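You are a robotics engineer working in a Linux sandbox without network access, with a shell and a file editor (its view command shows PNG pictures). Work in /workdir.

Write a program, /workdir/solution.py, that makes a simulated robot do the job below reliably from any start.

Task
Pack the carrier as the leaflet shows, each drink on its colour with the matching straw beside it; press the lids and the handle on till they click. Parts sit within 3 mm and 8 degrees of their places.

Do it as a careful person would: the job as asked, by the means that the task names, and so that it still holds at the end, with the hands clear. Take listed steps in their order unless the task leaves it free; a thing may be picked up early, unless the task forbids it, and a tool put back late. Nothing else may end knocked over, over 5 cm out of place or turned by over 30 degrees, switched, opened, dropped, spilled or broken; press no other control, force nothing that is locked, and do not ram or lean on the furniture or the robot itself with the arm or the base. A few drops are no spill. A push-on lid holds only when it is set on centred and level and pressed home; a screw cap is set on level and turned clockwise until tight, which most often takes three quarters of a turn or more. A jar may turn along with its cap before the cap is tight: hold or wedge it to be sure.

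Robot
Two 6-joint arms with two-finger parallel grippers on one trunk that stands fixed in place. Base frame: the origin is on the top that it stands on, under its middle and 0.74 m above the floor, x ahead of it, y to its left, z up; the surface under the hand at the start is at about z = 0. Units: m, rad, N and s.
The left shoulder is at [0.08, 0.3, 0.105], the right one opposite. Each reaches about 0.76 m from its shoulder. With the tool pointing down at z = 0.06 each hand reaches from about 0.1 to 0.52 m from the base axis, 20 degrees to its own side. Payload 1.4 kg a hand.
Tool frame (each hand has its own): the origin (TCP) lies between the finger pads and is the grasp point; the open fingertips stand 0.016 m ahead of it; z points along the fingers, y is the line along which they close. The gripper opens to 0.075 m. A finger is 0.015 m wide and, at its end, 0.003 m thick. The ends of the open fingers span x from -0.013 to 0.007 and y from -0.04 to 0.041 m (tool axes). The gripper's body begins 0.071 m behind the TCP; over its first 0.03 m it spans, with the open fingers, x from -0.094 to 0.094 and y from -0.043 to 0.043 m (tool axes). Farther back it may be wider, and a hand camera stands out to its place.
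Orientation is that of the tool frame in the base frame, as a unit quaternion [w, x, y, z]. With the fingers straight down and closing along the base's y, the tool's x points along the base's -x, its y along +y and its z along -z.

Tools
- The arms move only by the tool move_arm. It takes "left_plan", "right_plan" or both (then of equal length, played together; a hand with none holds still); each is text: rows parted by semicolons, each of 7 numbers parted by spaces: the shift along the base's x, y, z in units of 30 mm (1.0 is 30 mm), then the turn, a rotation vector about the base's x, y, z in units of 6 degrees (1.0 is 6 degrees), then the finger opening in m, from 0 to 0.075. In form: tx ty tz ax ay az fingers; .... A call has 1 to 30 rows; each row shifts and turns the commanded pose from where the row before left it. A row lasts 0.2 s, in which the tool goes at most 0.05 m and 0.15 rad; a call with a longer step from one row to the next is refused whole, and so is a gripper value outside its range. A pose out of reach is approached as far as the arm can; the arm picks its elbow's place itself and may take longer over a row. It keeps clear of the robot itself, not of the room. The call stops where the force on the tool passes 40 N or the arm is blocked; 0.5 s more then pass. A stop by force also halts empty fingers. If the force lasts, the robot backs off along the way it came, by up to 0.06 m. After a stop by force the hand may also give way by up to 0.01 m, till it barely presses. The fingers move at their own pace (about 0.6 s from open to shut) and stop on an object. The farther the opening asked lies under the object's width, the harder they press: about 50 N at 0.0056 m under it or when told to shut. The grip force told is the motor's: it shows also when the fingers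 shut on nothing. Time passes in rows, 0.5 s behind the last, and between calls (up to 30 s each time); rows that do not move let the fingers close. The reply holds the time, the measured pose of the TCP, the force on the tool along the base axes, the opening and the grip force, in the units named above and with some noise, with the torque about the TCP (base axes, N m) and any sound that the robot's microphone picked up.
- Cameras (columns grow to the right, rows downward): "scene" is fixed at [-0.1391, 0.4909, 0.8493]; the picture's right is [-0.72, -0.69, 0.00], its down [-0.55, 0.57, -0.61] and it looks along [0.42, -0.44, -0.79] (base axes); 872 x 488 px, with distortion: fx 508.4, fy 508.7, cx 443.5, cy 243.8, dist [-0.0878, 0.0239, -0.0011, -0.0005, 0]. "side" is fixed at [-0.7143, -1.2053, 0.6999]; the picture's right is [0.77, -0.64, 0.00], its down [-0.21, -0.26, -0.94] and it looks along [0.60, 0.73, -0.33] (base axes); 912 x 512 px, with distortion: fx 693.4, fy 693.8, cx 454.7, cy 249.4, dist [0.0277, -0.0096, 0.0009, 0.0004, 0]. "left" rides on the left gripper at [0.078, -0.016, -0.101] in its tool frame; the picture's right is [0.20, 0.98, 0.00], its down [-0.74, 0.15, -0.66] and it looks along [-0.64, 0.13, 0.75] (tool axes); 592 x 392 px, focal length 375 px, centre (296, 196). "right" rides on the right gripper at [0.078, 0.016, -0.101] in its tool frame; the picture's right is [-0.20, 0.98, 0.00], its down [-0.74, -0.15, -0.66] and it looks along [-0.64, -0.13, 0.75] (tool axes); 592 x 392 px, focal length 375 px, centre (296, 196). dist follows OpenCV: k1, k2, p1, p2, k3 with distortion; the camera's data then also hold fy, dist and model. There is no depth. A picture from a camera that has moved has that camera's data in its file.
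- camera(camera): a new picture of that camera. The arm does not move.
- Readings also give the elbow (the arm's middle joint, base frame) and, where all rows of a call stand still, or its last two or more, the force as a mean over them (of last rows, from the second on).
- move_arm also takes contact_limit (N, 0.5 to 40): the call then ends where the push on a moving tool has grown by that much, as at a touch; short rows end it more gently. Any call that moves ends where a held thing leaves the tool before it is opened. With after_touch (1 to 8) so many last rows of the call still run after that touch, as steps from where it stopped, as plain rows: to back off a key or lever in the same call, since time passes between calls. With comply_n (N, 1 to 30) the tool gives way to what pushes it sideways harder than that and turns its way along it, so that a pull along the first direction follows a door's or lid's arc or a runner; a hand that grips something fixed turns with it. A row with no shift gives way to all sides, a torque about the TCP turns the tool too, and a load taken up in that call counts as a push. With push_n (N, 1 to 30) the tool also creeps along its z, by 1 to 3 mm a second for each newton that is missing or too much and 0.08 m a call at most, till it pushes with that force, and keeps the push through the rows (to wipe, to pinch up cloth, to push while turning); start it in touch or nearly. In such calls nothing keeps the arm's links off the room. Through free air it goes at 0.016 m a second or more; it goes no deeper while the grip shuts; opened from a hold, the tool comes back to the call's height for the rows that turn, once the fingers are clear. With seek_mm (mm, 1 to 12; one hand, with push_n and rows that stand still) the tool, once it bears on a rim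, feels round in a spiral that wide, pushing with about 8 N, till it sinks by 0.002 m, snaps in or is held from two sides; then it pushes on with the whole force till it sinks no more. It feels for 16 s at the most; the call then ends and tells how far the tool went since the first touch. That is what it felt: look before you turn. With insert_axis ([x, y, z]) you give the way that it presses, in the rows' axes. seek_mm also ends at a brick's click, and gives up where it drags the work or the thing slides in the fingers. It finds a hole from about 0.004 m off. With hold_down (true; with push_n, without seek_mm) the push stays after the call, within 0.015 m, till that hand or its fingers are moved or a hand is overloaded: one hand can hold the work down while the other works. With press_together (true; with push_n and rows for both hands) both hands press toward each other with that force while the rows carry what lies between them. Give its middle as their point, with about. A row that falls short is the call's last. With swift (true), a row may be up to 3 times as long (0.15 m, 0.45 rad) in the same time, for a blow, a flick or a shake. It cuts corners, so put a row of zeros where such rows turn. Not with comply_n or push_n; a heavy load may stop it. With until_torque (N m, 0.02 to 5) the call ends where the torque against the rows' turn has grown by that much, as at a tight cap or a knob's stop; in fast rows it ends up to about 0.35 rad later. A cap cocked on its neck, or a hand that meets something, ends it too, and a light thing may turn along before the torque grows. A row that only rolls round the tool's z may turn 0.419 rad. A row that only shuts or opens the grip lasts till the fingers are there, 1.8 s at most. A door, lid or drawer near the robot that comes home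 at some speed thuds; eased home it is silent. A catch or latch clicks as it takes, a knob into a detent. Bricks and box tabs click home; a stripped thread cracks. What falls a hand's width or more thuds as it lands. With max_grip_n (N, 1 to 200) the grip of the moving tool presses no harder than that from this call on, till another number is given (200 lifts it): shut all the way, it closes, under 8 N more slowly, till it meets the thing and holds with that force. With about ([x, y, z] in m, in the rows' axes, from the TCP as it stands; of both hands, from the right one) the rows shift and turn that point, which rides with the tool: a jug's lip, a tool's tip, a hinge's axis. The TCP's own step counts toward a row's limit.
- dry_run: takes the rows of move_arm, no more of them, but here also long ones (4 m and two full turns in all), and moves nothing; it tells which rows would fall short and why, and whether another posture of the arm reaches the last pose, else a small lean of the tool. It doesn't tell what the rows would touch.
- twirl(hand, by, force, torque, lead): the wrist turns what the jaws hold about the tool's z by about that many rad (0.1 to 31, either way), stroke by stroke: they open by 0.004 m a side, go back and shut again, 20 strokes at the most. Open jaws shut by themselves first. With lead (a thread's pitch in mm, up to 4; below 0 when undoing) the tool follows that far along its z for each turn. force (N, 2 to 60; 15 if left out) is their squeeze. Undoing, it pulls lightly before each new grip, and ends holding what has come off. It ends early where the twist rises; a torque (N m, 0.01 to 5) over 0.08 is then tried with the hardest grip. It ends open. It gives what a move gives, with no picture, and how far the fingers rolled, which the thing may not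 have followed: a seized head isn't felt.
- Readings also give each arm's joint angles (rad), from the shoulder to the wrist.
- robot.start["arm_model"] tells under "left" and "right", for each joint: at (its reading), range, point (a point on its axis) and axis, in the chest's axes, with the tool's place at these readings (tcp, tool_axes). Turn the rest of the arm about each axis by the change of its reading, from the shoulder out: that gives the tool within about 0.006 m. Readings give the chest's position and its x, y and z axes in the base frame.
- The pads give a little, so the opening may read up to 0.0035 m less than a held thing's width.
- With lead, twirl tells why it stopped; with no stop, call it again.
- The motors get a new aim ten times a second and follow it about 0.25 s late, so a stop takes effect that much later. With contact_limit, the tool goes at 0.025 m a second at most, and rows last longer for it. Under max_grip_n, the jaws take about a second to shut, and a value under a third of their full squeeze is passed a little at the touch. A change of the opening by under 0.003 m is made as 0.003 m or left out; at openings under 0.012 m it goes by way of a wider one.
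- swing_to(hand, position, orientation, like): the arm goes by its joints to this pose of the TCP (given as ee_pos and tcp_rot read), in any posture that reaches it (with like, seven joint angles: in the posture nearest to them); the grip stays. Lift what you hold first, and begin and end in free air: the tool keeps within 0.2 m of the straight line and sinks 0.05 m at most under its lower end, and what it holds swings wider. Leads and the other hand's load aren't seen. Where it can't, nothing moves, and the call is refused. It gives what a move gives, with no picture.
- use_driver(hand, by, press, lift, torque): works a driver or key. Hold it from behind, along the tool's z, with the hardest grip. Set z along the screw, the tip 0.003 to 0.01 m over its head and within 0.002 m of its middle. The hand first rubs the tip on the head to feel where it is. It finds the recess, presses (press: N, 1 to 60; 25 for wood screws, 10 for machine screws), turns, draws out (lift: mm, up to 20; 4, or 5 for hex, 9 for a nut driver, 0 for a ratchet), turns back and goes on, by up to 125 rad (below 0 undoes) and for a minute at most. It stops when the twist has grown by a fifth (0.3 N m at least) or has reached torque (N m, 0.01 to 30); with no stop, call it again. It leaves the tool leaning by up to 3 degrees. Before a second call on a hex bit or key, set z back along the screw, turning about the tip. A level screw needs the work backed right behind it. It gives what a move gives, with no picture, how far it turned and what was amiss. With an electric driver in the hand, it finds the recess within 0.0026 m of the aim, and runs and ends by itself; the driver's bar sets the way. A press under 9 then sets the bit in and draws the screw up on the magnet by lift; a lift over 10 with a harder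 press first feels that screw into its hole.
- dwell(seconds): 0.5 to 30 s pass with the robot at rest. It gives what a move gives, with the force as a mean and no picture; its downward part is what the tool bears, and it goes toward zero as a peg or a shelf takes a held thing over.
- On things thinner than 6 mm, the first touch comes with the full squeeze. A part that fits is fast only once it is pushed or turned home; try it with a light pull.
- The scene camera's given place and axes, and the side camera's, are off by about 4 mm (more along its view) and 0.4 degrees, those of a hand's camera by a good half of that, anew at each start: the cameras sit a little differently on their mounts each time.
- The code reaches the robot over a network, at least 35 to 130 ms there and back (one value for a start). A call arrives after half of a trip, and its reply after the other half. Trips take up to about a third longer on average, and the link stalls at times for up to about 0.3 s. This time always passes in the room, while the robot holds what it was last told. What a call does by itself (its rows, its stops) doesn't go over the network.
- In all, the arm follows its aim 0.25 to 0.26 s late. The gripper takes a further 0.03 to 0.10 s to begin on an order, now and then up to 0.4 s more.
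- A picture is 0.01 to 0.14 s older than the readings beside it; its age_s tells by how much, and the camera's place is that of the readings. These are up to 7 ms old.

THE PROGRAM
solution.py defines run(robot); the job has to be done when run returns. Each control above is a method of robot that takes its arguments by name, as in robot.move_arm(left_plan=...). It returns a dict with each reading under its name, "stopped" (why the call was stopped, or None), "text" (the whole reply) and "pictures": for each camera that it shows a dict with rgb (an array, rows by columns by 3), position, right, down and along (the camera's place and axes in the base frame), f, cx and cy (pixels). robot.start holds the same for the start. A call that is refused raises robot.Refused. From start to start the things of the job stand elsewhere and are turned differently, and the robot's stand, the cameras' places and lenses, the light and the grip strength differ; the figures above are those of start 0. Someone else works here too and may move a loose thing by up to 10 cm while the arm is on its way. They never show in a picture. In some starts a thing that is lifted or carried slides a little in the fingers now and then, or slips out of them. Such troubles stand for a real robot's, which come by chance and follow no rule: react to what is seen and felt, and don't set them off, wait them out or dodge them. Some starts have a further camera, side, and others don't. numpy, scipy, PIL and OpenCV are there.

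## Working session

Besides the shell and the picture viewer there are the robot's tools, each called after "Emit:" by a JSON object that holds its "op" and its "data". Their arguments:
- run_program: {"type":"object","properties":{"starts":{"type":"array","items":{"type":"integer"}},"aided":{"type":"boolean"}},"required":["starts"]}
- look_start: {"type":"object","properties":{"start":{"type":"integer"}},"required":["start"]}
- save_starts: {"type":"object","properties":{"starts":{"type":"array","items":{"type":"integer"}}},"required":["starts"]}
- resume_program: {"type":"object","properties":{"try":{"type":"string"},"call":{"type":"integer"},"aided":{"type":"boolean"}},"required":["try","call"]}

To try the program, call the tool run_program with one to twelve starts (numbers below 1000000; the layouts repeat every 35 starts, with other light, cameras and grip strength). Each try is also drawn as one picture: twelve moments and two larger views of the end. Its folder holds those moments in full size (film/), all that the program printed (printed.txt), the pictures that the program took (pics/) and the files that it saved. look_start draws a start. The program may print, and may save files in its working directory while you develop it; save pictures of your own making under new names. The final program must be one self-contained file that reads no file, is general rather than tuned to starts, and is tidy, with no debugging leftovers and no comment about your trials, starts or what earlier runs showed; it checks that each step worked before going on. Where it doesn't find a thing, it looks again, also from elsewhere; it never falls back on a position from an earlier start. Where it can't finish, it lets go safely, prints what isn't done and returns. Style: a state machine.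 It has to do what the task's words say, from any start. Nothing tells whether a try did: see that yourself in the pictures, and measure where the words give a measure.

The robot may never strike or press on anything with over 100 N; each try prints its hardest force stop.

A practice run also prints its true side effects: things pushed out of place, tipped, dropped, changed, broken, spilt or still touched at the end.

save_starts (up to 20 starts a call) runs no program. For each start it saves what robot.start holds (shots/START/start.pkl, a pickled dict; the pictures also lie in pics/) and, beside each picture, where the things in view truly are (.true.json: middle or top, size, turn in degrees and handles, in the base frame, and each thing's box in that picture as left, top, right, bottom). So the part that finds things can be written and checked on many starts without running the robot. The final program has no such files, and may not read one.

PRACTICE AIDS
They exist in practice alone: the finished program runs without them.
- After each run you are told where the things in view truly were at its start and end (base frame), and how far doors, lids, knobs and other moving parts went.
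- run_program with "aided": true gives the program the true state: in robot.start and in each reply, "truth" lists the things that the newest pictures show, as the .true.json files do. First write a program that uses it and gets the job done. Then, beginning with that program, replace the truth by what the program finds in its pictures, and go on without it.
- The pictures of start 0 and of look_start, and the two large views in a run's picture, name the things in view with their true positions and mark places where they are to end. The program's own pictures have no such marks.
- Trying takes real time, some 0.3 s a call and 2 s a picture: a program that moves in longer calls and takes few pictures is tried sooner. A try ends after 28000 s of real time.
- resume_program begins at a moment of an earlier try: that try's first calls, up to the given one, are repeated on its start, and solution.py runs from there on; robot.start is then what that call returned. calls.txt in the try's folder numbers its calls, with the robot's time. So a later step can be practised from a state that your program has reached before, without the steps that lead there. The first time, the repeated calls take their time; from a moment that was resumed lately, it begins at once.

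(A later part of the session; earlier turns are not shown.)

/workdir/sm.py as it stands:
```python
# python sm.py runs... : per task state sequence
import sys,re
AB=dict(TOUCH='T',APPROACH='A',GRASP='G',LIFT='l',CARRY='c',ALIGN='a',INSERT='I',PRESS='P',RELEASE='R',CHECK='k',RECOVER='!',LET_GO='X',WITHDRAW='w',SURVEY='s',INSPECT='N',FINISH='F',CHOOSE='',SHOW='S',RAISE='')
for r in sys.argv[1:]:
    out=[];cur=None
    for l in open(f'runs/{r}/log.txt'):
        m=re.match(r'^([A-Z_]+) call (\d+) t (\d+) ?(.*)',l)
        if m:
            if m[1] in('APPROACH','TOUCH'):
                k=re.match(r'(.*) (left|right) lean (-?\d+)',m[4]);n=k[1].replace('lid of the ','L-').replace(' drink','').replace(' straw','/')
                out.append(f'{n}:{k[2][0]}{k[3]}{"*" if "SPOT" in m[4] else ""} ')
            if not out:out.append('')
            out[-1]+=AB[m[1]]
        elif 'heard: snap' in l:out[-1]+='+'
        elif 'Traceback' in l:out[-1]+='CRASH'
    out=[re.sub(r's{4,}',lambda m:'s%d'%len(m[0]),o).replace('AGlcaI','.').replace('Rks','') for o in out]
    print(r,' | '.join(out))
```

Emit:
{"op": "run_program", "data": {"starts": [48,50,51,52,53,54,55,56,57,58,59,60], "aided": true}}

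```text
start 48: the program ran to its end; ended at 820 s after 516 calls; force stops 0; side effects: none; picture: runs/021_start48/film.png
truly, at the start (base frame, m): cup carrier middle [0.386, 0.226, 0.022], turned -87.0 degrees; jelly drink middle [0.238, 0.472, 0.046], turned -78.0 degrees; wide straw middle [0.47, -0.085, 0.078], turned -90.0 degrees; jelly drink middle [0.298, 0.602, 0.046], turned -78.0 degrees; wide straw middle [0.47, 0.005, 0.078], turned -90.0 degrees; jelly drink middle [0.322, 0.489, 0.046], turned -78.0 degrees; wide straw middle [0.47, -0.13, 0.078], turned -90.0 degrees; jelly drink middle [0.215, 0.585, 0.046], turned -78.0 degrees; wide straw middle [0.47, -0.04, 0.078], turned -90.0 degrees; tall ice pack middle [0.391, 0.621, 0.038], turned -78.0 degrees; syrup bottle middle [0.415, 0.509, 0.039], turned -78.0 degrees; drink lid middle [0.265, -0.007, 0.014], turned -90.0 degrees; drink lid middle [0.265, -0.095, 0.014], turned -90.0 degrees; drink lid middle [0.36, -0.007, 0.014], turned -90.0 degrees; drink lid middle [0.36, -0.095, 0.014], turned -90.0 degrees; carrier handle middle [0.38, -0.18, 0.074], turned -90.0 degrees
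truly, at the end (base frame, m): cup carrier middle [0.386, 0.226, 0.022], turned -87.0 degrees; jelly drink middle [0.426, 0.289, 0.05], turned -121.0 degrees; wide straw middle [0.447, 0.34, 0.082], turned -72.0 degrees; jelly drink middle [0.431, 0.168, 0.05], turned -135.0 degrees; wide straw middle [0.458, 0.118, 0.082], turned -58.0 degrees; jelly drink middle [0.34, 0.285, 0.05], turned -106.0 degrees; wide straw middle [0.316, 0.334, 0.082], turned -28.0 degrees; jelly drink middle [0.346, 0.163, 0.05], turned -166.0 degrees; wide straw middle [0.325, 0.112, 0.082], turned -58.0 degrees; tall ice pack middle [0.387, 0.226, 0.042], turned -87.0 degrees; syrup bottle middle [0.391, 0.12, 0.043], turned 59.0 degrees; drink lid middle [0.426, 0.289, 0.097], turned -13.0 degrees; drink lid middle [0.34, 0.285, 0.097], turned -43.0 degrees; drink lid middle [0.431, 0.168, 0.097], turned -58.0 degrees; drink lid middle [0.346, 0.163, 0.097], turned -104.0 degrees; carrier handle middle [0.386, 0.226, 0.078], turned -87.0 degrees
handle: set down, to be taken up another way
done 15 calls 516 looks 146

start 50: the program ran to its end; ended at 880 s after 542 calls; force stops 0; side effects: none; picture: runs/021_start50/film.png
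truly, at the start (base frame, m): cup carrier middle [0.335, 0.055, 0.022], turned -174.0 degrees; jelly drink middle [0.26, 0.284, 0.046], turned -83.0 degrees; wide straw middle [0.47, -0.285, 0.078], turned -90.0 degrees; jelly drink middle [0.33, 0.409, 0.046], turned -83.0 degrees; wide straw middle [0.47, -0.195, 0.078], turned -90.0 degrees; jelly drink middle [0.344, 0.295, 0.046], turned -83.0 degrees; wide straw middle [0.47, -0.33, 0.078], turned -90.0 degrees; jelly drink middle [0.246, 0.399, 0.046], turned -83.0 degrees; wide straw middle [0.47, -0.24, 0.078], turned -90.0 degrees; tall ice pack middle [0.424, 0.421, 0.038], turned -83.0 degrees; syrup bottle middle [0.438, 0.306, 0.039], turned -83.0 degrees; drink lid middle [0.265, -0.207, 0.014], turned -90.0 degrees; drink lid middle [0.265, -0.295, 0.014], turned -90.0 degrees; drink lid middle [0.36, -0.207, 0.014], turned -90.0 degrees; drink lid middle [0.36, -0.295, 0.014], turned -90.0 degrees; carrier handle middle [0.38, -0.38, 0.074], turned -90.0 degrees
truly, at the end (base frame, m): cup carrier middle [0.335, 0.055, 0.022], turned -174.0 degrees; jelly drink middle [0.399, 0.02, 0.05], turned -121.0 degrees; wide straw middle [0.453, 0.002, 0.082], turned -54.0 degrees; jelly drink middle [0.278, 0.007, 0.05], turned -152.0 degrees; wide straw middle [0.232, -0.022, 0.082], turned -39.0 degrees; jelly drink middle [0.39, 0.105, 0.05], turned -91.0 degrees; wide straw middle [0.438, 0.133, 0.082], turned -8.0 degrees; jelly drink middle [0.269, 0.093, 0.05], turned -165.0 degrees; wide straw middle [0.217, 0.109, 0.082], turned -39.0 degrees; tall ice pack middle [0.334, 0.056, 0.042], turned -174.0 degrees; syrup bottle middle [0.229, 0.044, 0.043], turned 178.0 degrees; drink lid middle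 [0.39, 0.105, 0.097], turned -83.0 degrees; drink lid middle [0.278, 0.007, 0.097], turned -39.0 degrees; drink lid middle [0.399, 0.02, 0.097], turned -84.0 degrees; drink lid middle [0.269, 0.093, 0.097], turned -25.0 degrees; carrier handle middle [0.335, 0.055, 0.078], turned 6.0 degrees
done 15 calls 542 looks 148

start 51: the program ran to its end; ended at 846 s after 537 calls; force stops 0; side effects: none; picture: runs/021_start51/film.png
truly, at the start (base frame, m): cup carrier middle [0.347, 0.208, 0.022], turned -89.0 degrees; jelly drink middle [0.191, 0.482, 0.046], turned -96.0 degrees; wide straw middle [0.47, -0.085, 0.078], turned -90.0 degrees; jelly drink middle [0.288, 0.587, 0.046], turned -96.0 degrees; wide straw middle [0.47, 0.005, 0.078], turned -90.0 degrees; jelly drink middle [0.276, 0.473, 0.046], turned -96.0 degrees; wide straw middle [0.47, -0.13, 0.078], turned -90.0 degrees; jelly drink middle [0.204, 0.597, 0.046], turned -96.0 degrees; wide straw middle [0.47, -0.04, 0.078], turned -90.0 degrees; tall ice pack middle [0.383, 0.577, 0.038], turned -96.0 degrees; syrup bottle middle [0.37, 0.463, 0.039], turned -96.0 degrees; drink lid middle [0.265, -0.007, 0.014], turned -90.0 degrees; drink lid middle [0.265, -0.095, 0.014], turned -90.0 degrees; drink lid middle [0.36, -0.007, 0.014], turned -90.0 degrees; drink lid middle [0.36, -0.095, 0.014], turned -90.0 degrees; carrier handle middle [0.38, -0.18, 0.074], turned -90.0 degrees
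truly, at the end (base frame, m): cup carrier middle [0.347, 0.208, 0.022], turned -89.0 degrees; jelly drink middle [0.389, 0.27, 0.05], turned -125.0 degrees; wide straw middle [0.411, 0.32, 0.082], turned -74.0 degrees; jelly drink middle [0.391, 0.149, 0.05], turned -169.0 degrees; wide straw middle [0.416, 0.098, 0.082], turned -59.0 degrees; jelly drink middle [0.303, 0.27, 0.05], turned -139.0 degrees; wide straw middle [0.279, 0.318, 0.082], turned -14.0 degrees; jelly drink middle [0.305, 0.147, 0.05], turned 176.0 degrees; wide straw middle [0.284, 0.096, 0.082], turned -59.0 degrees; tall ice pack middle [0.348, 0.208, 0.042], turned -89.0 degrees; syrup bottle middle [0.351, 0.102, 0.043], turned -139.0 degrees; drink lid middle [0.389, 0.27, 0.097], turned -13.0 degrees; drink lid middle [0.305, 0.147, 0.097], turned -43.0 degrees; drink lid middle [0.391, 0.149, 0.097], turned -58.0 degrees; drink lid middle [0.303, 0.27, 0.097], turned -102.0 degrees; carrier handle middle [0.347, 0.208, 0.078], turned -89.0 degrees
handle: set down, to be taken up another way
done 15 calls 537 looks 151

start 52: the simulator could not run this start; take another

start 53: the program ran to its end; ended at 941 s after 605 calls; force stops 0; side effects: none; picture: runs/021_start53/film.png
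truly, at the start (base frame, m): cup carrier middle [0.354, 0.221, 0.022], turned 76.0 degrees; jelly drink middle [0.23, 0.483, 0.046], turned -76.0 degrees; wide straw middle [0.47, -0.085, 0.078], turned -90.0 degrees; jelly drink middle [0.284, 0.615, 0.046], turned -76.0 degrees; wide straw middle [0.47, 0.005, 0.078], turned -90.0 degrees; jelly drink middle [0.313, 0.504, 0.046], turned -76.0 degrees; wide straw middle [0.47, -0.13, 0.078], turned -90.0 degrees; jelly drink middle [0.202, 0.594, 0.046], turned -76.0 degrees; wide straw middle [0.47, -0.04, 0.078], turned -90.0 degrees; tall ice pack middle [0.376, 0.639, 0.038], turned -76.0 degrees; syrup bottle middle [0.405, 0.527, 0.039], turned -76.0 degrees; drink lid middle [0.265, -0.007, 0.014], turned -90.0 degrees; drink lid middle [0.265, -0.095, 0.014], turned -90.0 degrees; drink lid middle [0.36, -0.007, 0.014], turned -90.0 degrees; drink lid middle [0.36, -0.095, 0.014], turned -90.0 degrees; carrier handle middle [0.38, -0.18, 0.074], turned -90.0 degrees
truly, at the end (base frame, m): cup carrier middle [0.354, 0.221, 0.022], turned 76.0 degrees; jelly drink middle [0.297, 0.173, 0.05], turned -149.0 degrees; wide straw middle [0.264, 0.129, 0.082], turned -60.0 degrees; jelly drink middle [0.326, 0.292, 0.05], turned -134.0 degrees; wide straw middle [0.316, 0.345, 0.082], turned -59.0 degrees; jelly drink middle [0.381, 0.153, 0.05], turned -149.0 degrees; wide straw middle [0.393, 0.098, 0.082], turned -104.0 degrees; jelly drink middle [0.41, 0.271, 0.05], turned -119.0 degrees; wide straw middle [0.444, 0.313, 0.082], turned -29.0 degrees; tall ice pack middle [0.354, 0.222, 0.042], turned -104.0 degrees; syrup bottle middle [0.379, 0.325, 0.043], turned 60.0 degrees; drink lid middle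 [0.381, 0.153, 0.097], turned -71.0 degrees; drink lid middle [0.297, 0.173, 0.097], turned -27.0 degrees; drink lid middle [0.41, 0.271, 0.097], turned -43.0 degrees; drink lid middle [0.326, 0.292, 0.097], turned -121.0 degrees; carrier handle middle [0.354, 0.221, 0.078], turned -104.0 degrees
handle: set down, to be taken up another way
done 15 calls 605 looks 158

start 54: the program ran to its end; ended at 856 s after 538 calls; force stops 0; side effects: none; picture: runs/021_start54/film.png
truly, at the start (base frame, m): cup carrier middle [0.36, 0.08, 0.022], turned 176.0 degrees; jelly drink middle [0.252, 0.356, 0.046], turned -84.0 degrees; wide straw middle [0.47, -0.235, 0.078], turned -90.0 degrees; jelly drink middle [0.325, 0.479, 0.046], turned -84.0 degrees; wide straw middle [0.47, -0.145, 0.078], turned -90.0 degrees; jelly drink middle [0.337, 0.365, 0.046], turned -84.0 degrees; wide straw middle [0.47, -0.28, 0.078], turned -90.0 degrees; jelly drink middle [0.241, 0.47, 0.046], turned -84.0 degrees; wide straw middle [0.47, -0.19, 0.078], turned -90.0 degrees; tall ice pack middle [0.42, 0.489, 0.038], turned -84.0 degrees; syrup bottle middle [0.431, 0.375, 0.039], turned -84.0 degrees; drink lid middle [0.265, -0.157, 0.014], turned -90.0 degrees; drink lid middle [0.265, -0.245, 0.014], turned -90.0 degrees; drink lid middle [0.36, -0.157, 0.014], turned -90.0 degrees; drink lid middle [0.36, -0.245, 0.014], turned -90.0 degrees; carrier handle middle [0.38, -0.33, 0.074], turned -90.0 degrees
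truly, at the end (base frame, m): cup carrier middle [0.36, 0.08, 0.022], turned 176.0 degrees; jelly drink middle [0.416, 0.033, 0.05], turned -133.0 degrees; wide straw middle [0.466, 0.007, 0.082], turned -64.0 degrees; jelly drink middle [0.295, 0.043, 0.05], turned -163.0 degrees; wide straw middle [0.244, 0.022, 0.082], turned -78.0 degrees; jelly drink middle [0.423, 0.12, 0.05], turned -132.0 degrees; wide straw middle [0.476, 0.138, 0.082], turned -49.0 degrees; jelly drink middle [0.301, 0.128, 0.05], turned -147.0 degrees; wide straw middle [0.254, 0.155, 0.082], turned -94.0 degrees; tall ice pack middle [0.359, 0.081, 0.042], turned 176.0 degrees; syrup bottle middle [0.253, 0.088, 0.043], turned -177.0 degrees; drink lid middle [0.416, 0.033, 0.097], turned -65.0 degrees; drink lid middle [0.301, 0.128, 0.097], turned -19.0 degrees; drink lid middle [0.423, 0.12, 0.097], turned -48.0 degrees; drink lid middle [0.295, 0.043, 0.097], turned -35.0 degrees; carrier handle middle [0.36, 0.08, 0.078], turned -5.0 degrees
green straw: the left arm fell short
done 15 calls 538 looks 147

start 55: the program ran to its end; ended at 856 s after 531 calls; force stops 0; side effects: none; picture: runs/021_start55/film.png
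truly, at the start (base frame, m): cup carrier middle [0.333, 0.191, 0.022], turned -6.0 degrees; jelly drink middle [0.186, 0.482, 0.046], turned -97.0 degrees; wide straw middle [0.47, -0.085, 0.078], turned -90.0 degrees; jelly drink middle [0.284, 0.586, 0.046], turned -97.0 degrees; wide straw middle [0.47, 0.005, 0.078], turned -90.0 degrees; jelly drink middle [0.27, 0.471, 0.046], turned -97.0 degrees; wide straw middle [0.47, -0.13, 0.078], turned -90.0 degrees; jelly drink middle [0.2, 0.596, 0.046], turned -97.0 degrees; wide straw middle [0.47, -0.04, 0.078], turned -90.0 degrees; tall ice pack middle [0.379, 0.574, 0.038], turned -97.0 degrees; syrup bottle middle [0.365, 0.46, 0.039], turned -97.0 degrees; drink lid middle [0.265, -0.007, 0.014], turned -90.0 degrees; drink lid middle [0.265, -0.095, 0.014], turned -90.0 degrees; drink lid middle [0.36, -0.007, 0.014], turned -90.0 degrees; drink lid middle [0.36, -0.095, 0.014], turned -90.0 degrees; carrier handle middle [0.38, -0.18, 0.074], turned -90.0 degrees
truly, at the end (base frame, m): cup carrier middle [0.333, 0.191, 0.022], turned -6.0 degrees; jelly drink middle [0.276, 0.24, 0.05], turned -148.0 degrees; wide straw middle [0.23, 0.267, 0.082], turned -37.0 degrees; jelly drink middle [0.397, 0.227, 0.05], turned -147.0 degrees; wide straw middle [0.451, 0.246, 0.082], turned -36.0 degrees; jelly drink middle [0.267, 0.154, 0.05], turned -178.0 degrees; wide straw middle [0.217, 0.136, 0.082], turned -52.0 degrees; jelly drink middle [0.388, 0.142, 0.05], turned -177.0 degrees; wide straw middle [0.438, 0.114, 0.082], turned -51.0 degrees; tall ice pack middle [0.333, 0.191, 0.042], turned 174.0 degrees; syrup bottle middle [0.439, 0.18, 0.043], turned -132.0 degrees; drink lid middle [0.388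, 0.142, 0.097], turned -80.0 degrees; drink lid middle [0.276, 0.24, 0.097], turned -51.0 degrees; drink lid middle [0.397, 0.227, 0.097], turned -19.0 degrees; drink lid middle [0.267, 0.154, 0.097], turned -126.0 degrees; carrier handle middle [0.333, 0.191, 0.078], turned -6.0 degrees
handle: set down, to be taken up another way
done 15 calls 531 looks 151

start 56: the program ran to its end; ended at 907 s after 559 calls; force stops 0; side effects: none; picture: runs/021_start56/film.png
truly, at the start (base frame, m): cup carrier middle [0.353, 0.205, 0.022], turned -90.0 degrees; jelly drink middle [0.256, 0.466, 0.046], turned -89.0 degrees; wide straw middle [0.47, -0.085, 0.078], turned -90.0 degrees; jelly drink middle [0.339, 0.583, 0.046], turned -89.0 degrees; wide straw middle [0.47, 0.005, 0.078], turned -90.0 degrees; jelly drink middle [0.341, 0.468, 0.046], turned -89.0 degrees; wide straw middle [0.47, -0.13, 0.078], turned -90.0 degrees; jelly drink middle [0.254, 0.581, 0.046], turned -89.0 degrees; wide straw middle [0.47, -0.04, 0.078], turned -90.0 degrees; tall ice pack middle [0.434, 0.585, 0.038], turned -89.0 degrees; syrup bottle middle [0.436, 0.47, 0.039], turned -89.0 degrees; drink lid middle [0.265, -0.007, 0.014], turned -90.0 degrees; drink lid middle [0.265, -0.095, 0.014], turned -90.0 degrees; drink lid middle [0.36, -0.007, 0.014], turned -90.0 degrees; drink lid middle [0.36, -0.095, 0.014], turned -90.0 degrees; carrier handle middle [0.38, -0.18, 0.074], turned -90.0 degrees
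truly, at the end (base frame, m): cup carrier middle [0.353, 0.205, 0.022], turned -90.0 degrees; jelly drink middle [0.394, 0.266, 0.05], turned -119.0 degrees; wide straw middle [0.418, 0.317, 0.082], turned -75.0 degrees; jelly drink middle [0.394, 0.145, 0.05], turned -163.0 degrees; wide straw middle [0.419, 0.095, 0.082], turned -59.0 degrees; jelly drink middle [0.309, 0.266, 0.05], turned -117.0 degrees; wide straw middle [0.287, 0.316, 0.082], turned -15.0 degrees; jelly drink middle [0.309, 0.144, 0.05], turned 178.0 degrees; wide straw middle [0.287, 0.095, 0.082], turned -59.0 degrees; tall ice pack middle [0.352, 0.206, 0.042], turned -89.0 degrees; syrup bottle middle [0.353, 0.099, 0.043], turned -118.0 degrees; drink lid middle [0.394, 0.266, 0.097], turned -13.0 degrees; drink lid middle [0.309, 0.144, 0.097], turned -31.0 degrees; drink lid middle [0.394, 0.145, 0.097], turned -28.0 degrees; drink lid middle [0.309, 0.266, 0.097], turned -104.0 degrees; carrier handle middle [0.353, 0.205, 0.078], turned -90.0 degrees
handle: set down, to be taken up another way
done 15 calls 559 looks 149

start 57: the program ran to its end; ended at 921 s after 535 calls; force stops 0; side effects: none; picture: runs/021_start57/film.png
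truly, at the start (base frame, m): cup carrier middle [0.376, 0.202, 0.022], turned -89.0 degrees; jelly drink middle [0.225, 0.476, 0.046], turned -92.0 degrees; wide straw middle [0.47, -0.085, 0.078], turned -90.0 degrees; jelly drink middle [0.314, 0.588, 0.046], turned -92.0 degrees; wide straw middle [0.47, 0.005, 0.078], turned -90.0 degrees; jelly drink middle [0.31, 0.473, 0.046], turned -92.0 degrees; wide straw middle [0.47, -0.13, 0.078], turned -90.0 degrees; jelly drink middle [0.229, 0.591, 0.046], turned -92.0 degrees; wide straw middle [0.47, -0.04, 0.078], turned -90.0 degrees; tall ice pack middle [0.409, 0.584, 0.038], turned -92.0 degrees; syrup bottle middle [0.405, 0.469, 0.039], turned -92.0 degrees; drink lid middle [0.265, -0.007, 0.014], turned -90.0 degrees; drink lid middle [0.265, -0.095, 0.014], turned -90.0 degrees; drink lid middle [0.36, -0.007, 0.014], turned -90.0 degrees; drink lid middle [0.36, -0.095, 0.014], turned -90.0 degrees; carrier handle middle [0.38, -0.18, 0.074], turned -90.0 degrees
truly, at the end (base frame, m): cup carrier middle [0.376, 0.202, 0.022], turned -89.0 degrees; jelly drink middle [0.416, 0.264, 0.05], turned -121.0 degrees; wide straw middle [0.44, 0.315, 0.082], turned -74.0 degrees; jelly drink middle [0.419, 0.142, 0.05], turned -166.0 degrees; wide straw middle [0.445, 0.092, 0.082], turned -59.0 degrees; jelly drink middle [0.332, 0.261, 0.05], turned -137.0 degrees; wide straw middle [0.308, 0.311, 0.082], turned -28.0 degrees; jelly drink middle [0.334, 0.139, 0.05], turned 180.0 degrees; wide straw middle [0.312, 0.09, 0.082], turned -59.0 degrees; tall ice pack middle [0.375, 0.201, 0.042], turned -89.0 degrees; syrup bottle middle [0.378, 0.096, 0.043], turned 59.0 degrees; drink lid middle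 [0.416, 0.264, 0.097], turned -14.0 degrees; drink lid middle [0.332, 0.261, 0.097], turned -13.0 degrees; drink lid middle [0.419, 0.142, 0.097], turned -59.0 degrees; drink lid middle [0.334, 0.139, 0.097], turned -103.0 degrees; carrier handle middle [0.376, 0.202, 0.078], turned -89.0 degrees
handle: set down, to be taken up another way
done 15 calls 535 looks 154

start 58: the program ran to its end; ended at 918 s after 551 calls; force stops 0; side effects: none; picture: runs/021_start58/film.png
truly, at the start (base frame, m): cup carrier middle [0.369, 0.212, 0.022], turned 102.0 degrees; jelly drink middle [0.223, 0.481, 0.046], turned -86.0 degrees; wide straw middle [0.47, -0.085, 0.078], turned -90.0 degrees; jelly drink middle [0.301, 0.601, 0.046], turned -86.0 degrees; wide straw middle [0.47, 0.005, 0.078], turned -90.0 degrees; jelly drink middle [0.308, 0.486, 0.046], turned -86.0 degrees; wide straw middle [0.47, -0.13, 0.078], turned -90.0 degrees; jelly drink middle [0.216, 0.595, 0.046], turned -86.0 degrees; wide straw middle [0.47, -0.04, 0.078], turned -90.0 degrees; tall ice pack middle [0.395, 0.607, 0.038], turned -86.0 degrees; syrup bottle middle [0.403, 0.493, 0.039], turned -86.0 degrees; drink lid middle [0.265, -0.007, 0.014], turned -90.0 degrees; drink lid middle [0.265, -0.095, 0.014], turned -90.0 degrees; drink lid middle [0.36, -0.007, 0.014], turned -90.0 degrees; drink lid middle [0.36, -0.095, 0.014], turned -90.0 degrees; carrier handle middle [0.38, -0.18, 0.074], turned -90.0 degrees
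truly, at the end (base frame, m): cup carrier middle [0.369, 0.212, 0.022], turned 102.0 degrees; jelly drink middle [0.338, 0.142, 0.05], turned -151.0 degrees; wide straw middle [0.327, 0.09, 0.082], turned -49.0 degrees; jelly drink middle [0.313, 0.263, 0.05], turned -135.0 degrees; wide straw middle [0.282, 0.307, 0.082], turned -109.0 degrees; jelly drink middle [0.422, 0.161, 0.05], turned -134.0 degrees; wide straw middle [0.456, 0.117, 0.082], turned -108.0 degrees; jelly drink middle [0.398, 0.28, 0.05], turned -120.0 degrees; wide straw middle [0.411, 0.333, 0.082], turned -63.0 degrees; tall ice pack middle [0.368, 0.212, 0.042], turned -79.0 degrees; syrup bottle middle [0.347, 0.316, 0.043], turned 90.0 degrees; drink lid middle [0.398, 0.28, 0.097], turned -37.0 degrees; drink lid middle [0.313, 0.263, 0.097], turned -4.0 degrees; drink lid middle [0.422, 0.161, 0.097], turned -78.0 degrees; drink lid middle [0.338, 0.142, 0.097], turned -95.0 degrees; carrier handle middle [0.369, 0.212, 0.078], turned -78.0 degrees
lid of the blue drink: the part isn't where it was
handle: set down, to be taken up another way
done 15 calls 551 looks 156

start 59: the program ran to its end; ended at 882 s after 560 calls; force stops 0; side effects: none; picture: runs/021_start59/film.png
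truly, at the start (base frame, m): cup carrier middle [0.33, 0.185, 0.022], turned -10.0 degrees; jelly drink middle [0.208, 0.484, 0.046], turned -96.0 degrees; wide straw middle [0.47, -0.085, 0.078], turned -90.0 degrees; jelly drink middle [0.304, 0.59, 0.046], turned -96.0 degrees; wide straw middle [0.47, 0.005, 0.078], turned -90.0 degrees; jelly drink middle [0.293, 0.475, 0.046], turned -96.0 degrees; wide straw middle [0.47, -0.13, 0.078], turned -90.0 degrees; jelly drink middle [0.22, 0.598, 0.046], turned -96.0 degrees; wide straw middle [0.47, -0.04, 0.078], turned -90.0 degrees; tall ice pack middle [0.399, 0.58, 0.038], turned -96.0 degrees; syrup bottle middle [0.387, 0.466, 0.039], turned -96.0 degrees; drink lid middle [0.265, -0.007, 0.014], turned -90.0 degrees; drink lid middle [0.265, -0.095, 0.014], turned -90.0 degrees; drink lid middle [0.36, -0.007, 0.014], turned -90.0 degrees; drink lid middle [0.36, -0.095, 0.014], turned -90.0 degrees; carrier handle middle [0.38, -0.18, 0.074], turned -90.0 degrees
truly, at the end (base frame, m): cup carrier middle [0.33, 0.185, 0.022], turned -10.0 degrees; jelly drink middle [0.277, 0.236, 0.05], turned -137.0 degrees; wide straw middle [0.232, 0.268, 0.082], turned -26.0 degrees; jelly drink middle [0.397, 0.216, 0.05], turned -145.0 degrees; wide straw middle [0.451, 0.23, 0.082], turned -40.0 degrees; jelly drink middle [0.262, 0.154, 0.05], turned -166.0 degrees; wide straw middle [0.21, 0.139, 0.082], turned -54.0 degrees; jelly drink middle [0.381, 0.131, 0.05], turned 179.0 degrees; wide straw middle [0.428, 0.1, 0.082], turned -56.0 degrees; tall ice pack middle [0.329, 0.185, 0.042], turned 170.0 degrees; syrup bottle middle [0.435, 0.166, 0.043], turned 180.0 degrees; drink lid middle [0.381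, 0.131, 0.097], turned -55.0 degrees; drink lid middle [0.277, 0.236, 0.097], turned -56.0 degrees; drink lid middle [0.397, 0.216, 0.097], turned -56.0 degrees; drink lid middle [0.262, 0.154, 0.097], turned -116.0 degrees; carrier handle middle [0.33, 0.185, 0.078], turned -10.0 degrees
handle: set down, to be taken up another way
done 15 calls 560 looks 155

start 60: the program ran to its end; ended at 437 s after 299 calls; force stops 0; side effects: none; picture: runs/021_start60/film.png
truly, at the start (base frame, m): cup carrier middle [0.315, 0.067, 0.022], turned 16.0 degrees; jelly drink middle [0.262, 0.302, 0.046], turned -89.0 degrees; wide straw middle [0.47, -0.285, 0.078], turned -90.0 degrees; jelly drink middle [0.345, 0.419, 0.046], turned -89.0 degrees; wide straw middle [0.47, -0.195, 0.078], turned -90.0 degrees; jelly drink middle [0.347, 0.304, 0.046], turned -89.0 degrees; wide straw middle [0.47, -0.33, 0.078], turned -90.0 degrees; jelly drink middle [0.26, 0.417, 0.046], turned -89.0 degrees; wide straw middle [0.47, -0.241, 0.078], turned -90.0 degrees; tall ice pack middle [0.44, 0.421, 0.038], turned -89.0 degrees; syrup bottle middle [0.442, 0.306, 0.039], turned -89.0 degrees; drink lid middle [0.265, -0.207, 0.014], turned -90.0 degrees; drink lid middle [0.265, -0.295, 0.014], turned -90.0 degrees; drink lid middle [0.36, -0.207, 0.014], turned -90.0 degrees; drink lid middle [0.36, -0.295, 0.014], turned -90.0 degrees; carrier handle middle [0.38, -0.38, 0.074], turned -90.0 degrees
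truly, at the end (base frame, m): cup carrier middle [0.315, 0.067, 0.022], turned 16.0 degrees; jelly drink middle [0.243, 0.093, 0.05], turned -133.0 degrees; wide straw middle [0.47, -0.285, 0.078], turned -90.0 degrees; jelly drink middle [0.361, 0.125, 0.05], turned -148.0 degrees; wide straw middle [0.47, -0.195, 0.078], turned -90.0 degrees; jelly drink middle [0.268, 0.01, 0.05], turned -147.0 degrees; wide straw middle [0.47, -0.33, 0.078], turned -90.0 degrees; jelly drink middle [0.384, 0.043, 0.05], turned -164.0 degrees; wide straw middle [0.47, -0.241, 0.078], turned -90.0 degrees; tall ice pack middle [0.44, 0.421, 0.038], turned -89.0 degrees; syrup bottle middle [0.442, 0.306, 0.039], turned -89.0 degrees; drink lid middle [0.361, 0.125, 0.097], turned -43.0 degrees; drink lid middle [0.265, -0.295, 0.014], turned -90.0 degrees; drink lid middle [0.384, 0.043, 0.097], turned -41.0 degrees; drink lid middle [0.36, -0.295, 0.014], turned -90.0 degrees; carrier handle middle [0.38, -0.38, 0.074], turned -90.0 degrees
blue drink: the part has left the fingers
lid of the yellow drink: the right arm fell short
lid of the yellow drink: the right arm fell short
lid of the yellow drink: the right arm fell short
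lid of the yellow drink: the right arm fell short
lid of the yellow drink: the right arm fell short
lid of the yellow drink: the right arm fell short
lid of the yellow drink: the right arm fell short
lid of the yellow drink: the right arm fell short
lid of the yellow drink: the right arm fell short
lid of the yellow drink: the right arm fell short
lid of the yellow drink: the right arm fell short
lid of the yellow drink: the right arm fell short
lid of the yellow drink: the right arm fell short
lid of the yellow drink: the right arm fell short
lid of the yellow drink: the right arm fell short
lid of the yellow drink: the right arm fell short
lid of the yellow drink: the right arm fell short
lid of the yellow drink: the right arm fell short
lid of the yellow drink: the right arm fell short
lid of the yellow drink: the right arm fell short
not done: lid of the yellow drink
not done: lid of the pink drink
not done: bottle
not done: ice pack
not done: green straw
not done: blue straw
not done: yellow straw
not done: pink straw
not done: handle
done 6 calls 299 looks 69
```

```bash
cd /workdir; cat tplan_out.txt | cut -c1-220; python sm.py $(ls runs | grep ^021); grep -n "SETBACK\|TEXT" runs/021_start60/log.txt | head -20 | cut -c1-600; grep -n "SETBACK\|TEXT" runs/021_start54/log.txt | grep -v snap | cut -c1-600
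```

```text
0  |dri l15 l7 l15 l7 |lid r15 r22 r30 r22 |bot l15@76 |ice l15@68 |str r30@135 r-15@70 r45@100 r30@100 |han r30@0x 7s
1  |dri l15 l22 l7 l15 |lid r22 r15 r22 r38 |bot l22@76 |ice l15@68 |str r53@115 r30@135 r38@115 r15@100 |han r38@0x 6s
2  |dri l15 l7 l15 l7 |lid r15 r22 l38 r22 |bot l-15@43 |ice l15@68 |str r30@135 r22@135 r45@100 r30@115 |han r30@0x 7s
3  |dri l7 l15 l7 l7 |lid l15 l15 l15 l22 |bot l-15@43 |ice l22@68 |str l53@115 l38@115 l45@100 l38@135 |han r68@0x 6s
4  |dri l7 l15 l7 l7 |lid r22 r15 l30 r38 |bot l15@76 |ice l15@68 |str r53@115 r-15@70 r38@100 r15@100 |han r45@0x 8s
5  |dri l7 l7 l7 l7 |lid l15 l15 l15 l22 |bot l-15@43 |ice l15@68 |str r53@135 l38@115 l45@100 l38@115 |han r53@0x 6s
6  |dri l15 l30 l7 l22 |lid r15 r15 r15 r22 |bot l30@76 |ice l15@68 |str r38@135 r-15@70 r22@115 r15@100 |han r22@0x 6s
7  |dri l7 l15 l7 l7 |lid l15 l15 l7 l22 |bot l-0@43 |ice l22@68 |str l53@135 l38@115 l45@100 r22@100 |han l68@0x 6s
8  |dri l15 l22 l7 l15 |lid r15 r15 r22 r22 |bot l22@76 |ice l15@68 |str r45@135 r22@135 r22@100 r15@100 |han r30@0x 6s
9  |dri l7 l15 l7 l15 |lid r22 r15 r22 r38 |bot l22@76 |ice l15@68 |str r53@135 r30@135 r30@100 r15@100 |han r30@0x 7s
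10  |dri l7 l7 l7 l7 |lid l15 l15 l7 l22 |bot l-7@43 |ice l15@68 |str l53@135 l38@115 l45@100 r22@100 |han l68@0x 6s
11  |dri l7 l7 l7 l7 |lid l7 l15 l15 l22 |bot l15@76 |ice l15@68 |str r38@135 l38@135 l45@100 l38@115 |han r38@0x 6s
12  |dri l7 l7 l7 l7 |lid l15 l15 l15 l22 |bot l-15@43 |ice l15@68 |str r45@115 l38@115 l45@100 r45@115 |han r45@0x 7s
13  |dri l7 l15 l7 l7 |lid l15 l15 l15 l22 |bot l-0@43 |ice l15@68 |str l53@135 l38@115 l45@100 r22@85 |han l68@0x 6s
15  |dri l15 l7 l7 l7 |lid r15 r22 r30 r22 |bot l-7@43 |ice l15@68 |str r30@135 r22@135 r45@100 r22@115 |han r30@0x 6s
16  |dri l7 l7 l7 l7 |lid l15 l15 l15 l22 |bot l-0@43 |ice l15@68 |str l53@135 l38@115 l45@100 r22@100 |han l68@0x 8s
17  |dri l22 l38 l15 l22 |lid r15 r15 r15 r22 |bot l38@76 |ice l22@68 |str r38@135 r-15@70 r22@115 r15@100 |han r30@0x 7s
18  |dri l7 l7 l7 l7 |lid l7 l15 l15 l22 |bot l-7@43 |ice l15@68 |str r30@135 l38@115 r38@115 l30@85 |han l68@0x 7s
19  |dri l15 l7 l15 l7 |lid l15 r22 l30 r22 |bot l-15@43 |ice l15@68 |str r38@135 r-15@70 r53@115 r30@115 |han r30@0x 7s
20  |dri l7 l7 l7 l7 |lid l15 l15 l7 l22 |bot l7@53 |ice l15@68 |str r53@135 l38@115 r22@115 l30@85 |han r45@0x 6s
21  |dri l7 l7 l7 l7 |lid l15 l15 l15 l22 |bot l-0@43 |ice l22@68 |str l53@135 l38@115 l45@100 r22@100 |han l68@0x 7s
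22  |dri l7 l15 l7 l7 |lid l15 l15 l15 l22 |bot l-0@43 |ice l15@68 |str l53@135 l38@115 l45@100 r22@100 |han l68@0x 7s
23  |dri l7 l7 l7 l7 |lid l7 l15 l15 l22 |bot l-7@43 |ice l15@68 |str r30@135 l38@115 l45@100 l30@85 |han r60@-25x 7s
24  |dri l7 l7 l7 l7 |lid l15 l15 l15 l22 |bot l7@53 |ice l15@68 |str r53@135 l38@115 r22@115 l30@85 |han r45@0x 7s
25  |dri l7 l7 l7 l15 |lid l30 r22 r15 r22 |bot l7@53 |ice l15@68 |str r22@135 r45@115 r15@100 r30@100 |han r30@0x 7s
26  |dri l15 l7 l22 l7 |lid r22 r30 r22 r15 |bot l-15@43 |ice l15@68 |str r22@135 r30@135 r22@115 r38@85 |han r30@0x 8s
27  |dri l15 l22 l7 l15 |lid r22 r15 r22 r30 |bot l22@76 |ice l15@68 |str r45@135 r22@135 r22@100 r15@100 |han r30@0x 8s
28  |dri l7 l7 l7 l7 |lid l15 l15 l15 l22 |bot l-7@43 |ice l15@68 |str l53@135 l38@115 l45@100 r22@85 |han l68@0x 6s
29  |dri l7 l7 l15 l15 |lid r30 r22 r15 r15 |bot l-0@43 |ice l15@68 |str r22@135 r45@135 r15@100 r38@100 |han r22SPOT[ 0.31 -0.25]45@0x 7s
30  |dri l7 l15 l7 l22 |lid r22 r15 r15 r15 |bot l22@76 |ice l15@68 |str r22@135 r38@135 r15@100 r15@85 |han r22@0x 6s
31  |dri l7 l7 l7 l7 |lid l15 l15 l15 l22 |bot l-15@43 |ice l15@68 |str r45@135 l38@115 l45@100 r45@100 |han r45@0x 7s
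32  |dri l7 l7 l7 l7 |lid l15 l15 l7 l22 |bot l-0@43 |ice l15@68 |str r60@115 l38@115 r30@115 l30@85 |han r45@-25x 6s
33  |dri l15 l7 l15 l7 |lid r15 r22 r30 r22 |bot l-15@43 |ice l15@68 |str r22@135 r22@135 r38@100 r22@115 |han r22@0x 8s
34  |dri l7 l7 l7 l7 |lid l7 l15 l15 l22 |bot l-22@43 |ice l15@58 |str r45@135 l38@135 l45@100 r45@115 |han r45@0x 7s
021_start48 s14 | green:l15 . | pink:l7 . | blue:l7 . | yellow:l7 . | L-green:l15 .P+ | L-pink:l15 .P+ | L-blue:l22 .P+ | L-yellow:l15 .P+ | bottle:l-0 . | ice pack:l22 . | green/:l38 . | pink/:l53 . | blue/:r22 . | yellow/:l45 . | handle:l68 .P | handle:l15 TP+NF
021_start50 s12 | pink:l15 . | yellow:l7 . | green:l7 . | blue:l7 . | L-pink:r22 .P+ | L-yellow:l30 .P+ | L-green:r15 .P+ | L-blue:r22 .waIP+ | ice pack:l22 . | bottle:l-7 . | pink/:r38 . | yellow/:r45 . | green/:r22 . | blue/:r22 .waI | handle:r30 .P+NF
021_start51 s15 | green:l15 . | pink:l7 . | blue:l7 . | yellow:l7 . | L-green:l15 .waIP+ | L-pink:l15 .P+ | L-blue:l15 .P+ | L-yellow:l22 .P+ | bottle:l-0 . | ice pack:l22 . | green/:l38 . | pink/:l53 . | blue/:r22 . | yellow/:l53 . | handle:l68 .P | handle:l15 TP+NF
021_start53 s11 | blue:l7 . | yellow:l7 . | green:l7 . | pink:l7 . | L-blue:l15 .waIwaIP+ | L-yellow:l15 .P+ | L-green:l15 .P+ | L-pink:l15 .P+ | bottle:l-7 . | ice pack:l15 . | blue/:l38 . | yellow/:r38 . | green/:l30 . | pink/:r22 . | handle:l68 .waIwaIP | handle:l15 TP+NF
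021_start54 s12 | yellow:l7 . | pink:l15 . | blue:l-0 . | green:l7 . | L-yellow:l22 .P+ | L-pink:l15 .P+ | L-blue:r22 .P+ | L-green:r15 .P+ | ice pack:l22 . | bottle:l-15 . | yellow/:r53 . | pink/:r38 . | blue/:r30 .waI | green/:r22 AGlca!scaI | handle:r30 .P+NF
021_start55 s11 | green:l7 . | blue:l7 . | pink:l7 . | yellow:l7 . | L-green:l15 .P+ | L-blue:l15 .waIP+ | L-pink:l15 .P+ | L-yellow:l22 .P+ | bottle:l7 . | ice pack:l15 . | green/:l38 . | blue/:l38 . | pink/:l45 .waI | yellow/:r22 . | handle:r45 .P | handle:l15 TP+NF
021_start56 s8 | green:l7 . | pink:l7 . | blue:l7 . | yellow:l-0 . | L-green:l15 .P+ | L-pink:l7 .P+ | L-blue:l7 .P+ | L-yellow:l15 .PwaIP+ | bottle:l-7 . | ice pack:l15 . | green/:l30 . | pink/:l45 . | blue/:r22 . | yellow/:l45 . | handle:l68 .P | handle:l10 TP+NF
021_start57 s12 | green:l15 . | pink:l7 . | blue:l7 . | yellow:l7 . | L-green:l15 .P+ | L-pink:l15 .P+ | L-blue:l22 .P+ | L-yellow:l15 .waIP+ | bottle:l-0 . | ice pack:l15 . | green/:l38 . | pink/:l53 .waI | blue/:r22 . | yellow/:l45 . | handle:l68 .P | handle:l15 TP+NF
021_start58 s8 | yellow:l15 . | blue:l7 . | pink:l7 . | green:l15 . | L-yellow:l15 .P+ | L-blue:l15 A!ss | L-blue:l15 .P+ | L-pink:l22 .P+ | L-green:l15 .P+ | ice pack:l22 . | bottle:l-7 . | yellow/:r45 .waIwaIwaI | blue/:l45 . | pink/:r22 . | green/:l30 . | handle:r60 .P | handle:l15 TP+NF
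021_start59 s11 | green:l15 . | blue:l15 . | pink:l7 . | yellow:l7 . | L-green:l15 .waIwaIwaIP+ | L-blue:l15 .P+ | L-pink:l15 .P+ | L-yellow:l22 .P+ | bottle:l15 . | ice pack:l15 . | green/:l38 . | blue/:l38 . | pink/:l45 . | yellow/:r22 . | handle:r45 .P | handle:l15 TP+NF
021_start60 s13 | blue:l15 AGl!ss | blue:l15 . | green:l7 . | yellow:l7 . | pink:l7 . | L-blue:r22 AGlcawaIP+ | L-green:l30 .P+ | L-yellow:r15 A!!!!!!!!!!!!!!!!!!!F
110:   TEXT stopped in row 9 (left hand): the held thing left the tool; the commanded pose is now the measured one ['stopped in row 9 (left hand): the held thing left the tool; the commanded pose is now the measured one']
112:SETBACK the part has left the fingers
442:   TEXT None ['heard: snap']
520:   TEXT None ['heard: snap']
550:   TEXT None ["right hand out of reach, approached as far as the arm can: row 1 (row 1: the arm would meet the robot's body; short by 0.005 m and 0.017 rad)"]
551:SETBACK the right arm fell short
553:   TEXT None ["right hand out of reach, approached as far as the arm can: row 1 (row 1: the arm would meet the robot's body; short by 0.004 m and 0.017 rad)"]
554:SETBACK the right arm fell short
556:   TEXT None ["right hand out of reach, approached as far as the arm can: row 1 (row 1: the arm would meet the robot's body; short by 0.004 m and 0.017 rad)"]
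557:SETBACK the right arm fell short
559:   TEXT None ["right hand out of reach, approached as far as the arm can: row 1 (row 1: the arm would meet the robot's body; short by 0.004 m and 0.017 rad)"]
560:SETBACK the right arm fell short
562:   TEXT None ["right hand out of reach, approached as far as the arm can: row 1 (row 1: the arm would meet the robot's body; short by 0.004 m and 0.017 rad)"]
563:SETBACK the right arm fell short
565:   TEXT None ["right hand out of reach, approached as far as the arm can: row 1 (row 1: the arm would meet the robot's body; short by 0.005 m and 0.017 rad)"]
566:SETBACK the right arm fell short
568:   TEXT None ["right hand out of reach, approached as far as the arm can: row 1 (row 1: the arm would meet the robot's body; short by 0.004 m and 0.017 rad)"]
569:SETBACK the right arm fell short
571:   TEXT None ["right hand out of reach, approached as far as the arm can: row 1 (row 1: the arm would meet the robot's body; short by 0.005 m and 0.017 rad)"]
572:SETBACK the right arm fell short
1061:   TEXT None ["left hand out of reach, approached as far as the arm can: row 10 (row 10: the arm can't take that pose from this posture; short by 0.017 m and 0.052 rad)"]
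1062:SETBACK the left arm fell short
```

View /workdir/runs/021_start60/film.png

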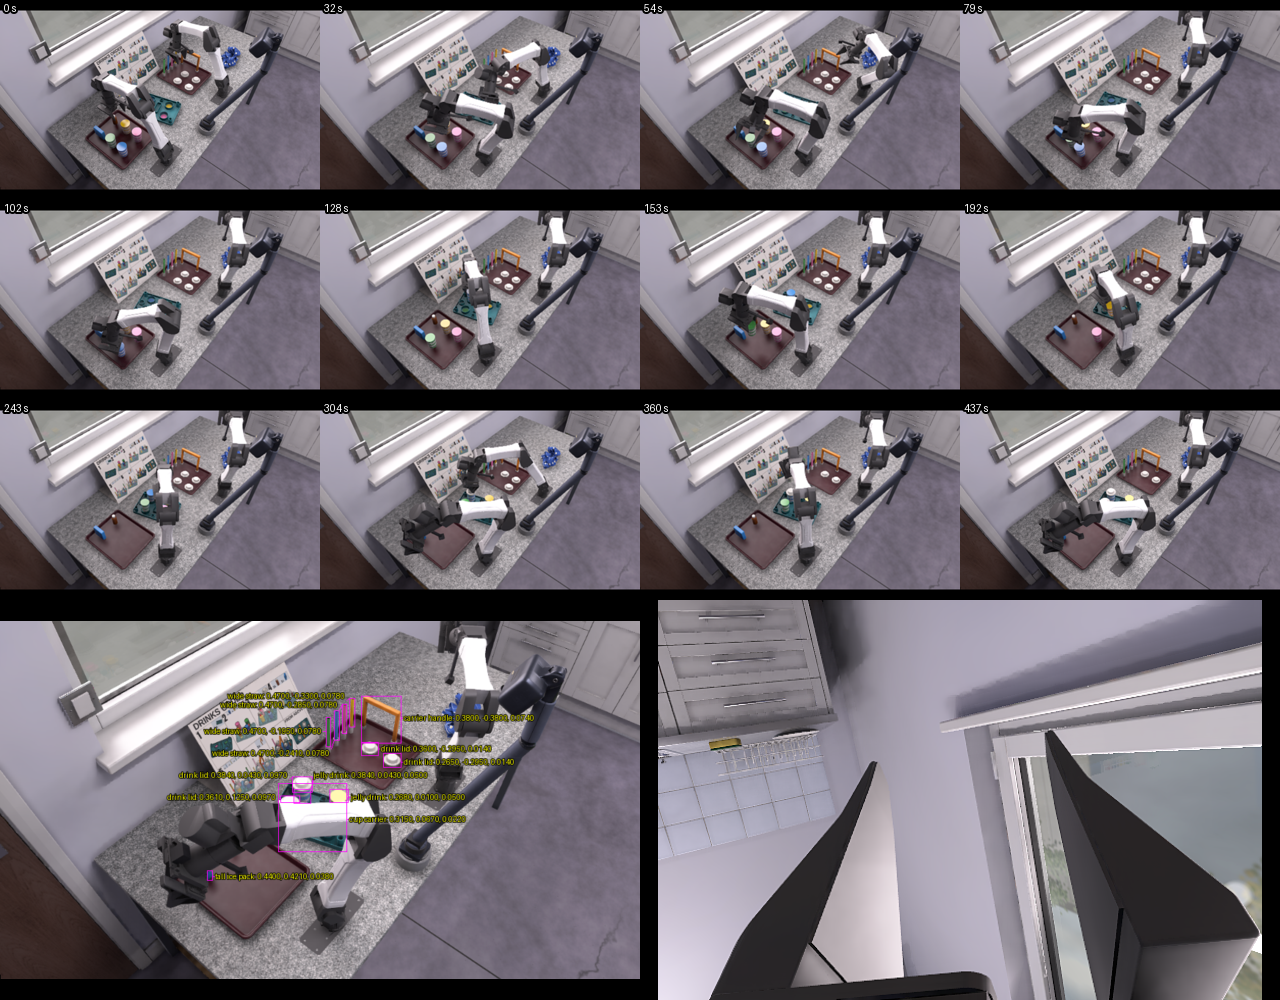

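```bash
cd /workdir && sed -n 535,560p runs/021_start60/log.txt | cut -c1-300; sed -n 1050,1070p runs/021_start54/log.txt | cut -c1-260; ls runs/021_start60; tail -50 runs/021_start60/calls.txt | cut -c1-220
```

```text
CHOOSE call 250 t 385 lid of the green drink left lean 30 grip (0, 0, 28)  op 51.5
APPROACH call 250 t 385 lid of the yellow drink right lean 15 grip (0, 0, 28)  op 52.0
     lid 3 n 145 sup 0.95 nis 3 [-0.7  0.8 -0.7] [0.  0.1 0.1]
     lid 4 n 178 sup 0.96 nis 1 [-0.3  0.1 -0.4] [-0.1 -0.  -0. ]
     blue straw n 28 sup 0.96 nis 2 [-0.1  0.3 -0.1] [-0.2 -0.1  0.1]
     yellow straw n 54 sup 1.00 nis 1 [-0.1  0.2  0.1] [ 0.2  0.1 -0. ]
     pink straw n 56 sup 0.98 nis 1 [-0.  -0.1 -0.2] [-0.1 -0.   0. ]
     handle n 33 sup 1.00 nis 0 [0.1 0.  0. ] [-0.  -0.1  0. ]
  look 68 right 0.4s part lid 4 seen 1 true [ 265. -295.   14.] tilt 0 yaw -90.0 err-vs-host [-0.3  0.4 -0.6] missing [] unknown 0
     lid 3 n 149 sup 0.98 nis 4 [ 0.3 -0.9 -0. ] [-0.1 -0.  -0.1]
     lid 4 n 184 sup 0.97 nis 1 [ 0.  -0.4 -0.3] [-0. -0.  0.]
     blue straw n 21 sup 1.00 nis 2 [ 0.3 -0.5  0.1] [-0.  -0.1 -0.1]
     yellow straw n 41 sup 1.00 nis 2 [ 0.  -0.5  0.1] [ 0.1 -0.  -0.1]
     pink straw n 43 sup 1.00 nis 2 [ 0.1 -0.5 -0. ] [-0.1 -0.1 -0. ]
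  look 69 right 0.3s part lid 4 seen 1 true [ 265. -295.   14.] tilt 0 yaw -90.0 err-vs-host [-0.3  0.3 -0.6] missing [] unknown 0
   TEXT None ["right hand out of reach, approached as far as the arm can: row 1 (row 1: the arm would meet the robot's body; short by 0.005 m and 0.017 rad)"]
SETBACK the right arm fell short
RECOVER call 259 t 401 lid of the yellow drink right lean 15 grip (0, 0, 28)  op 59.0
   TEXT None ["right hand out of reach, approached as far as the arm can: row 1 (row 1: the arm would meet the robot's body; short by 0.004 m and 0.017 rad)"]
SETBACK the right arm fell short
RECOVER call 261 t 403 lid of the yellow drink right lean 15 grip (0, 0, 28)  op 59.0
   TEXT None ["right hand out of reach, approached as far as the arm can: row 1 (row 1: the arm would meet the robot's body; short by 0.004 m and 0.017 rad)"]
SETBACK the right arm fell short
RECOVER call 263 t 404 lid of the yellow drink right lean 15 grip (0, 0, 28)  op 59.0
   TEXT None ["right hand out of reach, approached as far as the arm can: row 1 (row 1: the arm would meet the robot's body; short by 0.004 m and 0.017 rad)"]
SETBACK the right arm fell short
     ice pack n 23 sup 0.96 nis 1 [ 0.  -0.2 -0.1] [-0. -0. -0.]
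     green straw n 72 sup 0.79 nis 1 [ 0.  -0.   0.3] [ 0.   0.1 -0. ]
     blue straw n 104 sup 0.99 nis 2 [ 0.1 -0.1  0.1] [ 0.1 -0.1 -0. ]
  look 129 right 0.6s part green straw seen 1 true [247.  23. 124.] tilt 1 yaw -79.0 err-vs-host [0.7 0.1 0.6] | off [-3.9 -2.8 41.4] tilt 1.4 doubt [1.5 0.4 0.6] missing [] unknown 0
     carrier n 34 sup 0.82 nis 4 [-0.4  0.4  0.8] [-0.   0.1 -0. ]
     green drink n 31 sup 1.00 nis 2 [0.4 0.3 0.2] [-0.1  0.1  0.1]
     lid 2 n 121 sup 0.92 nis 2 [0.5 0.3 0.2] [-0.1  0.   0.1]
     bottle n 73 sup 0.96 nis 0 [-0.2 -0.2  0.1] [-0.1  0.1  0. ]
     green straw n 64 sup 0.98 nis 2 [-1.6 -0.2  0.1] [-0.1  1.   0. ]
     handle n 61 sup 1.00 nis 4 [ 0.5 -1.4  0.2] [-0.1  0.   0.2]
  look 130 left 0.4s part green straw seen 1 true [246.  24. 124.] tilt 1 yaw -79.0 err-vs-host [ 1.1 -1.   0.7] | off [-2.5 -2.3 41.5] tilt 0.9 doubt [0.5 0.4 0.4] missing [] unknown 0
   TEXT None ["left hand out of reach, approached as far as the arm can: row 10 (row 10: the arm can't take that pose from this posture; short by 0.017 m and 0.052 rad)"]
SETBACK the left arm fell short
RECOVER call 474 t 739 green straw right lean 22 grip (0, 0, 100)  op 10.6
SURVEY call 476 t 741 green straw right lean 22 grip (0, 0, 100)  op 10.6
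CHOOSE call 476 t 741 green straw right lean 22 grip (0, 0, 100)  op 10.6
CARRY call 476 t 741 green straw right lean 22 grip (0, 0, 100)  op 10.6
ALIGN call 478 t 747 green straw right lean 22 grip (0, 0, 100)  op 10.6
     carrier n 132 sup 0.96 nis 2 [-0.3  0.1  0.1] [0.  0.1 0. ]
     green drink n 60 sup 1.00 nis 0 [-0.   0.   0.1] [-0.  0. -0.]
     blue drink n 71 sup 1.00 nis 1 [0.2 0.1 0.2] [ 0.  0. -0.]
calls.pkl
calls.txt
film
film.png
log.txt
ov
pics
printed.txt
solution.py
st
250 385.0 s camera
251 390.4 s move_arm
252 391.4 s move_arm
253 395.1 s move_arm
254 396.3 s move_arm
255 396.4 s camera
256 398.9 s move_arm
257 399.0 s camera
258 400.2 s move_arm
259 401.0 s swing_to
260 401.8 s move_arm
261 402.6 s swing_to
262 403.4 s move_arm
263 404.2 s swing_to
264 405.0 s move_arm
265 405.8 s swing_to
266 406.6 s move_arm
267 407.4 s swing_to
268 408.2 s move_arm
269 409.0 s swing_to
270 409.8 s move_arm
271 410.6 s swing_to
272 411.4 s move_arm
273 412.2 s swing_to
274 413.0 s move_arm
275 413.8 s swing_to
276 414.7 s move_arm
277 415.5 s swing_to
278 416.3 s move_arm
279 417.1 s swing_to
280 417.9 s move_arm
281 418.6 s swing_to
282 419.4 s move_arm
283 420.2 s swing_to
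284 421.1 s move_arm
285 421.9 s swing_to
286 422.7 s move_arm
287 423.5 s swing_to
288 424.3 s move_arm
289 425.1 s swing_to
290 426.0 s move_arm
291 426.8 s swing_to
292 427.6 s move_arm
293 428.4 s swing_to
294 429.2 s move_arm
295 430.0 s swing_to
296 430.9 s move_arm
297 431.7 s swing_to
298 434.2 s move_arm
299 437.4 s move_arm
```

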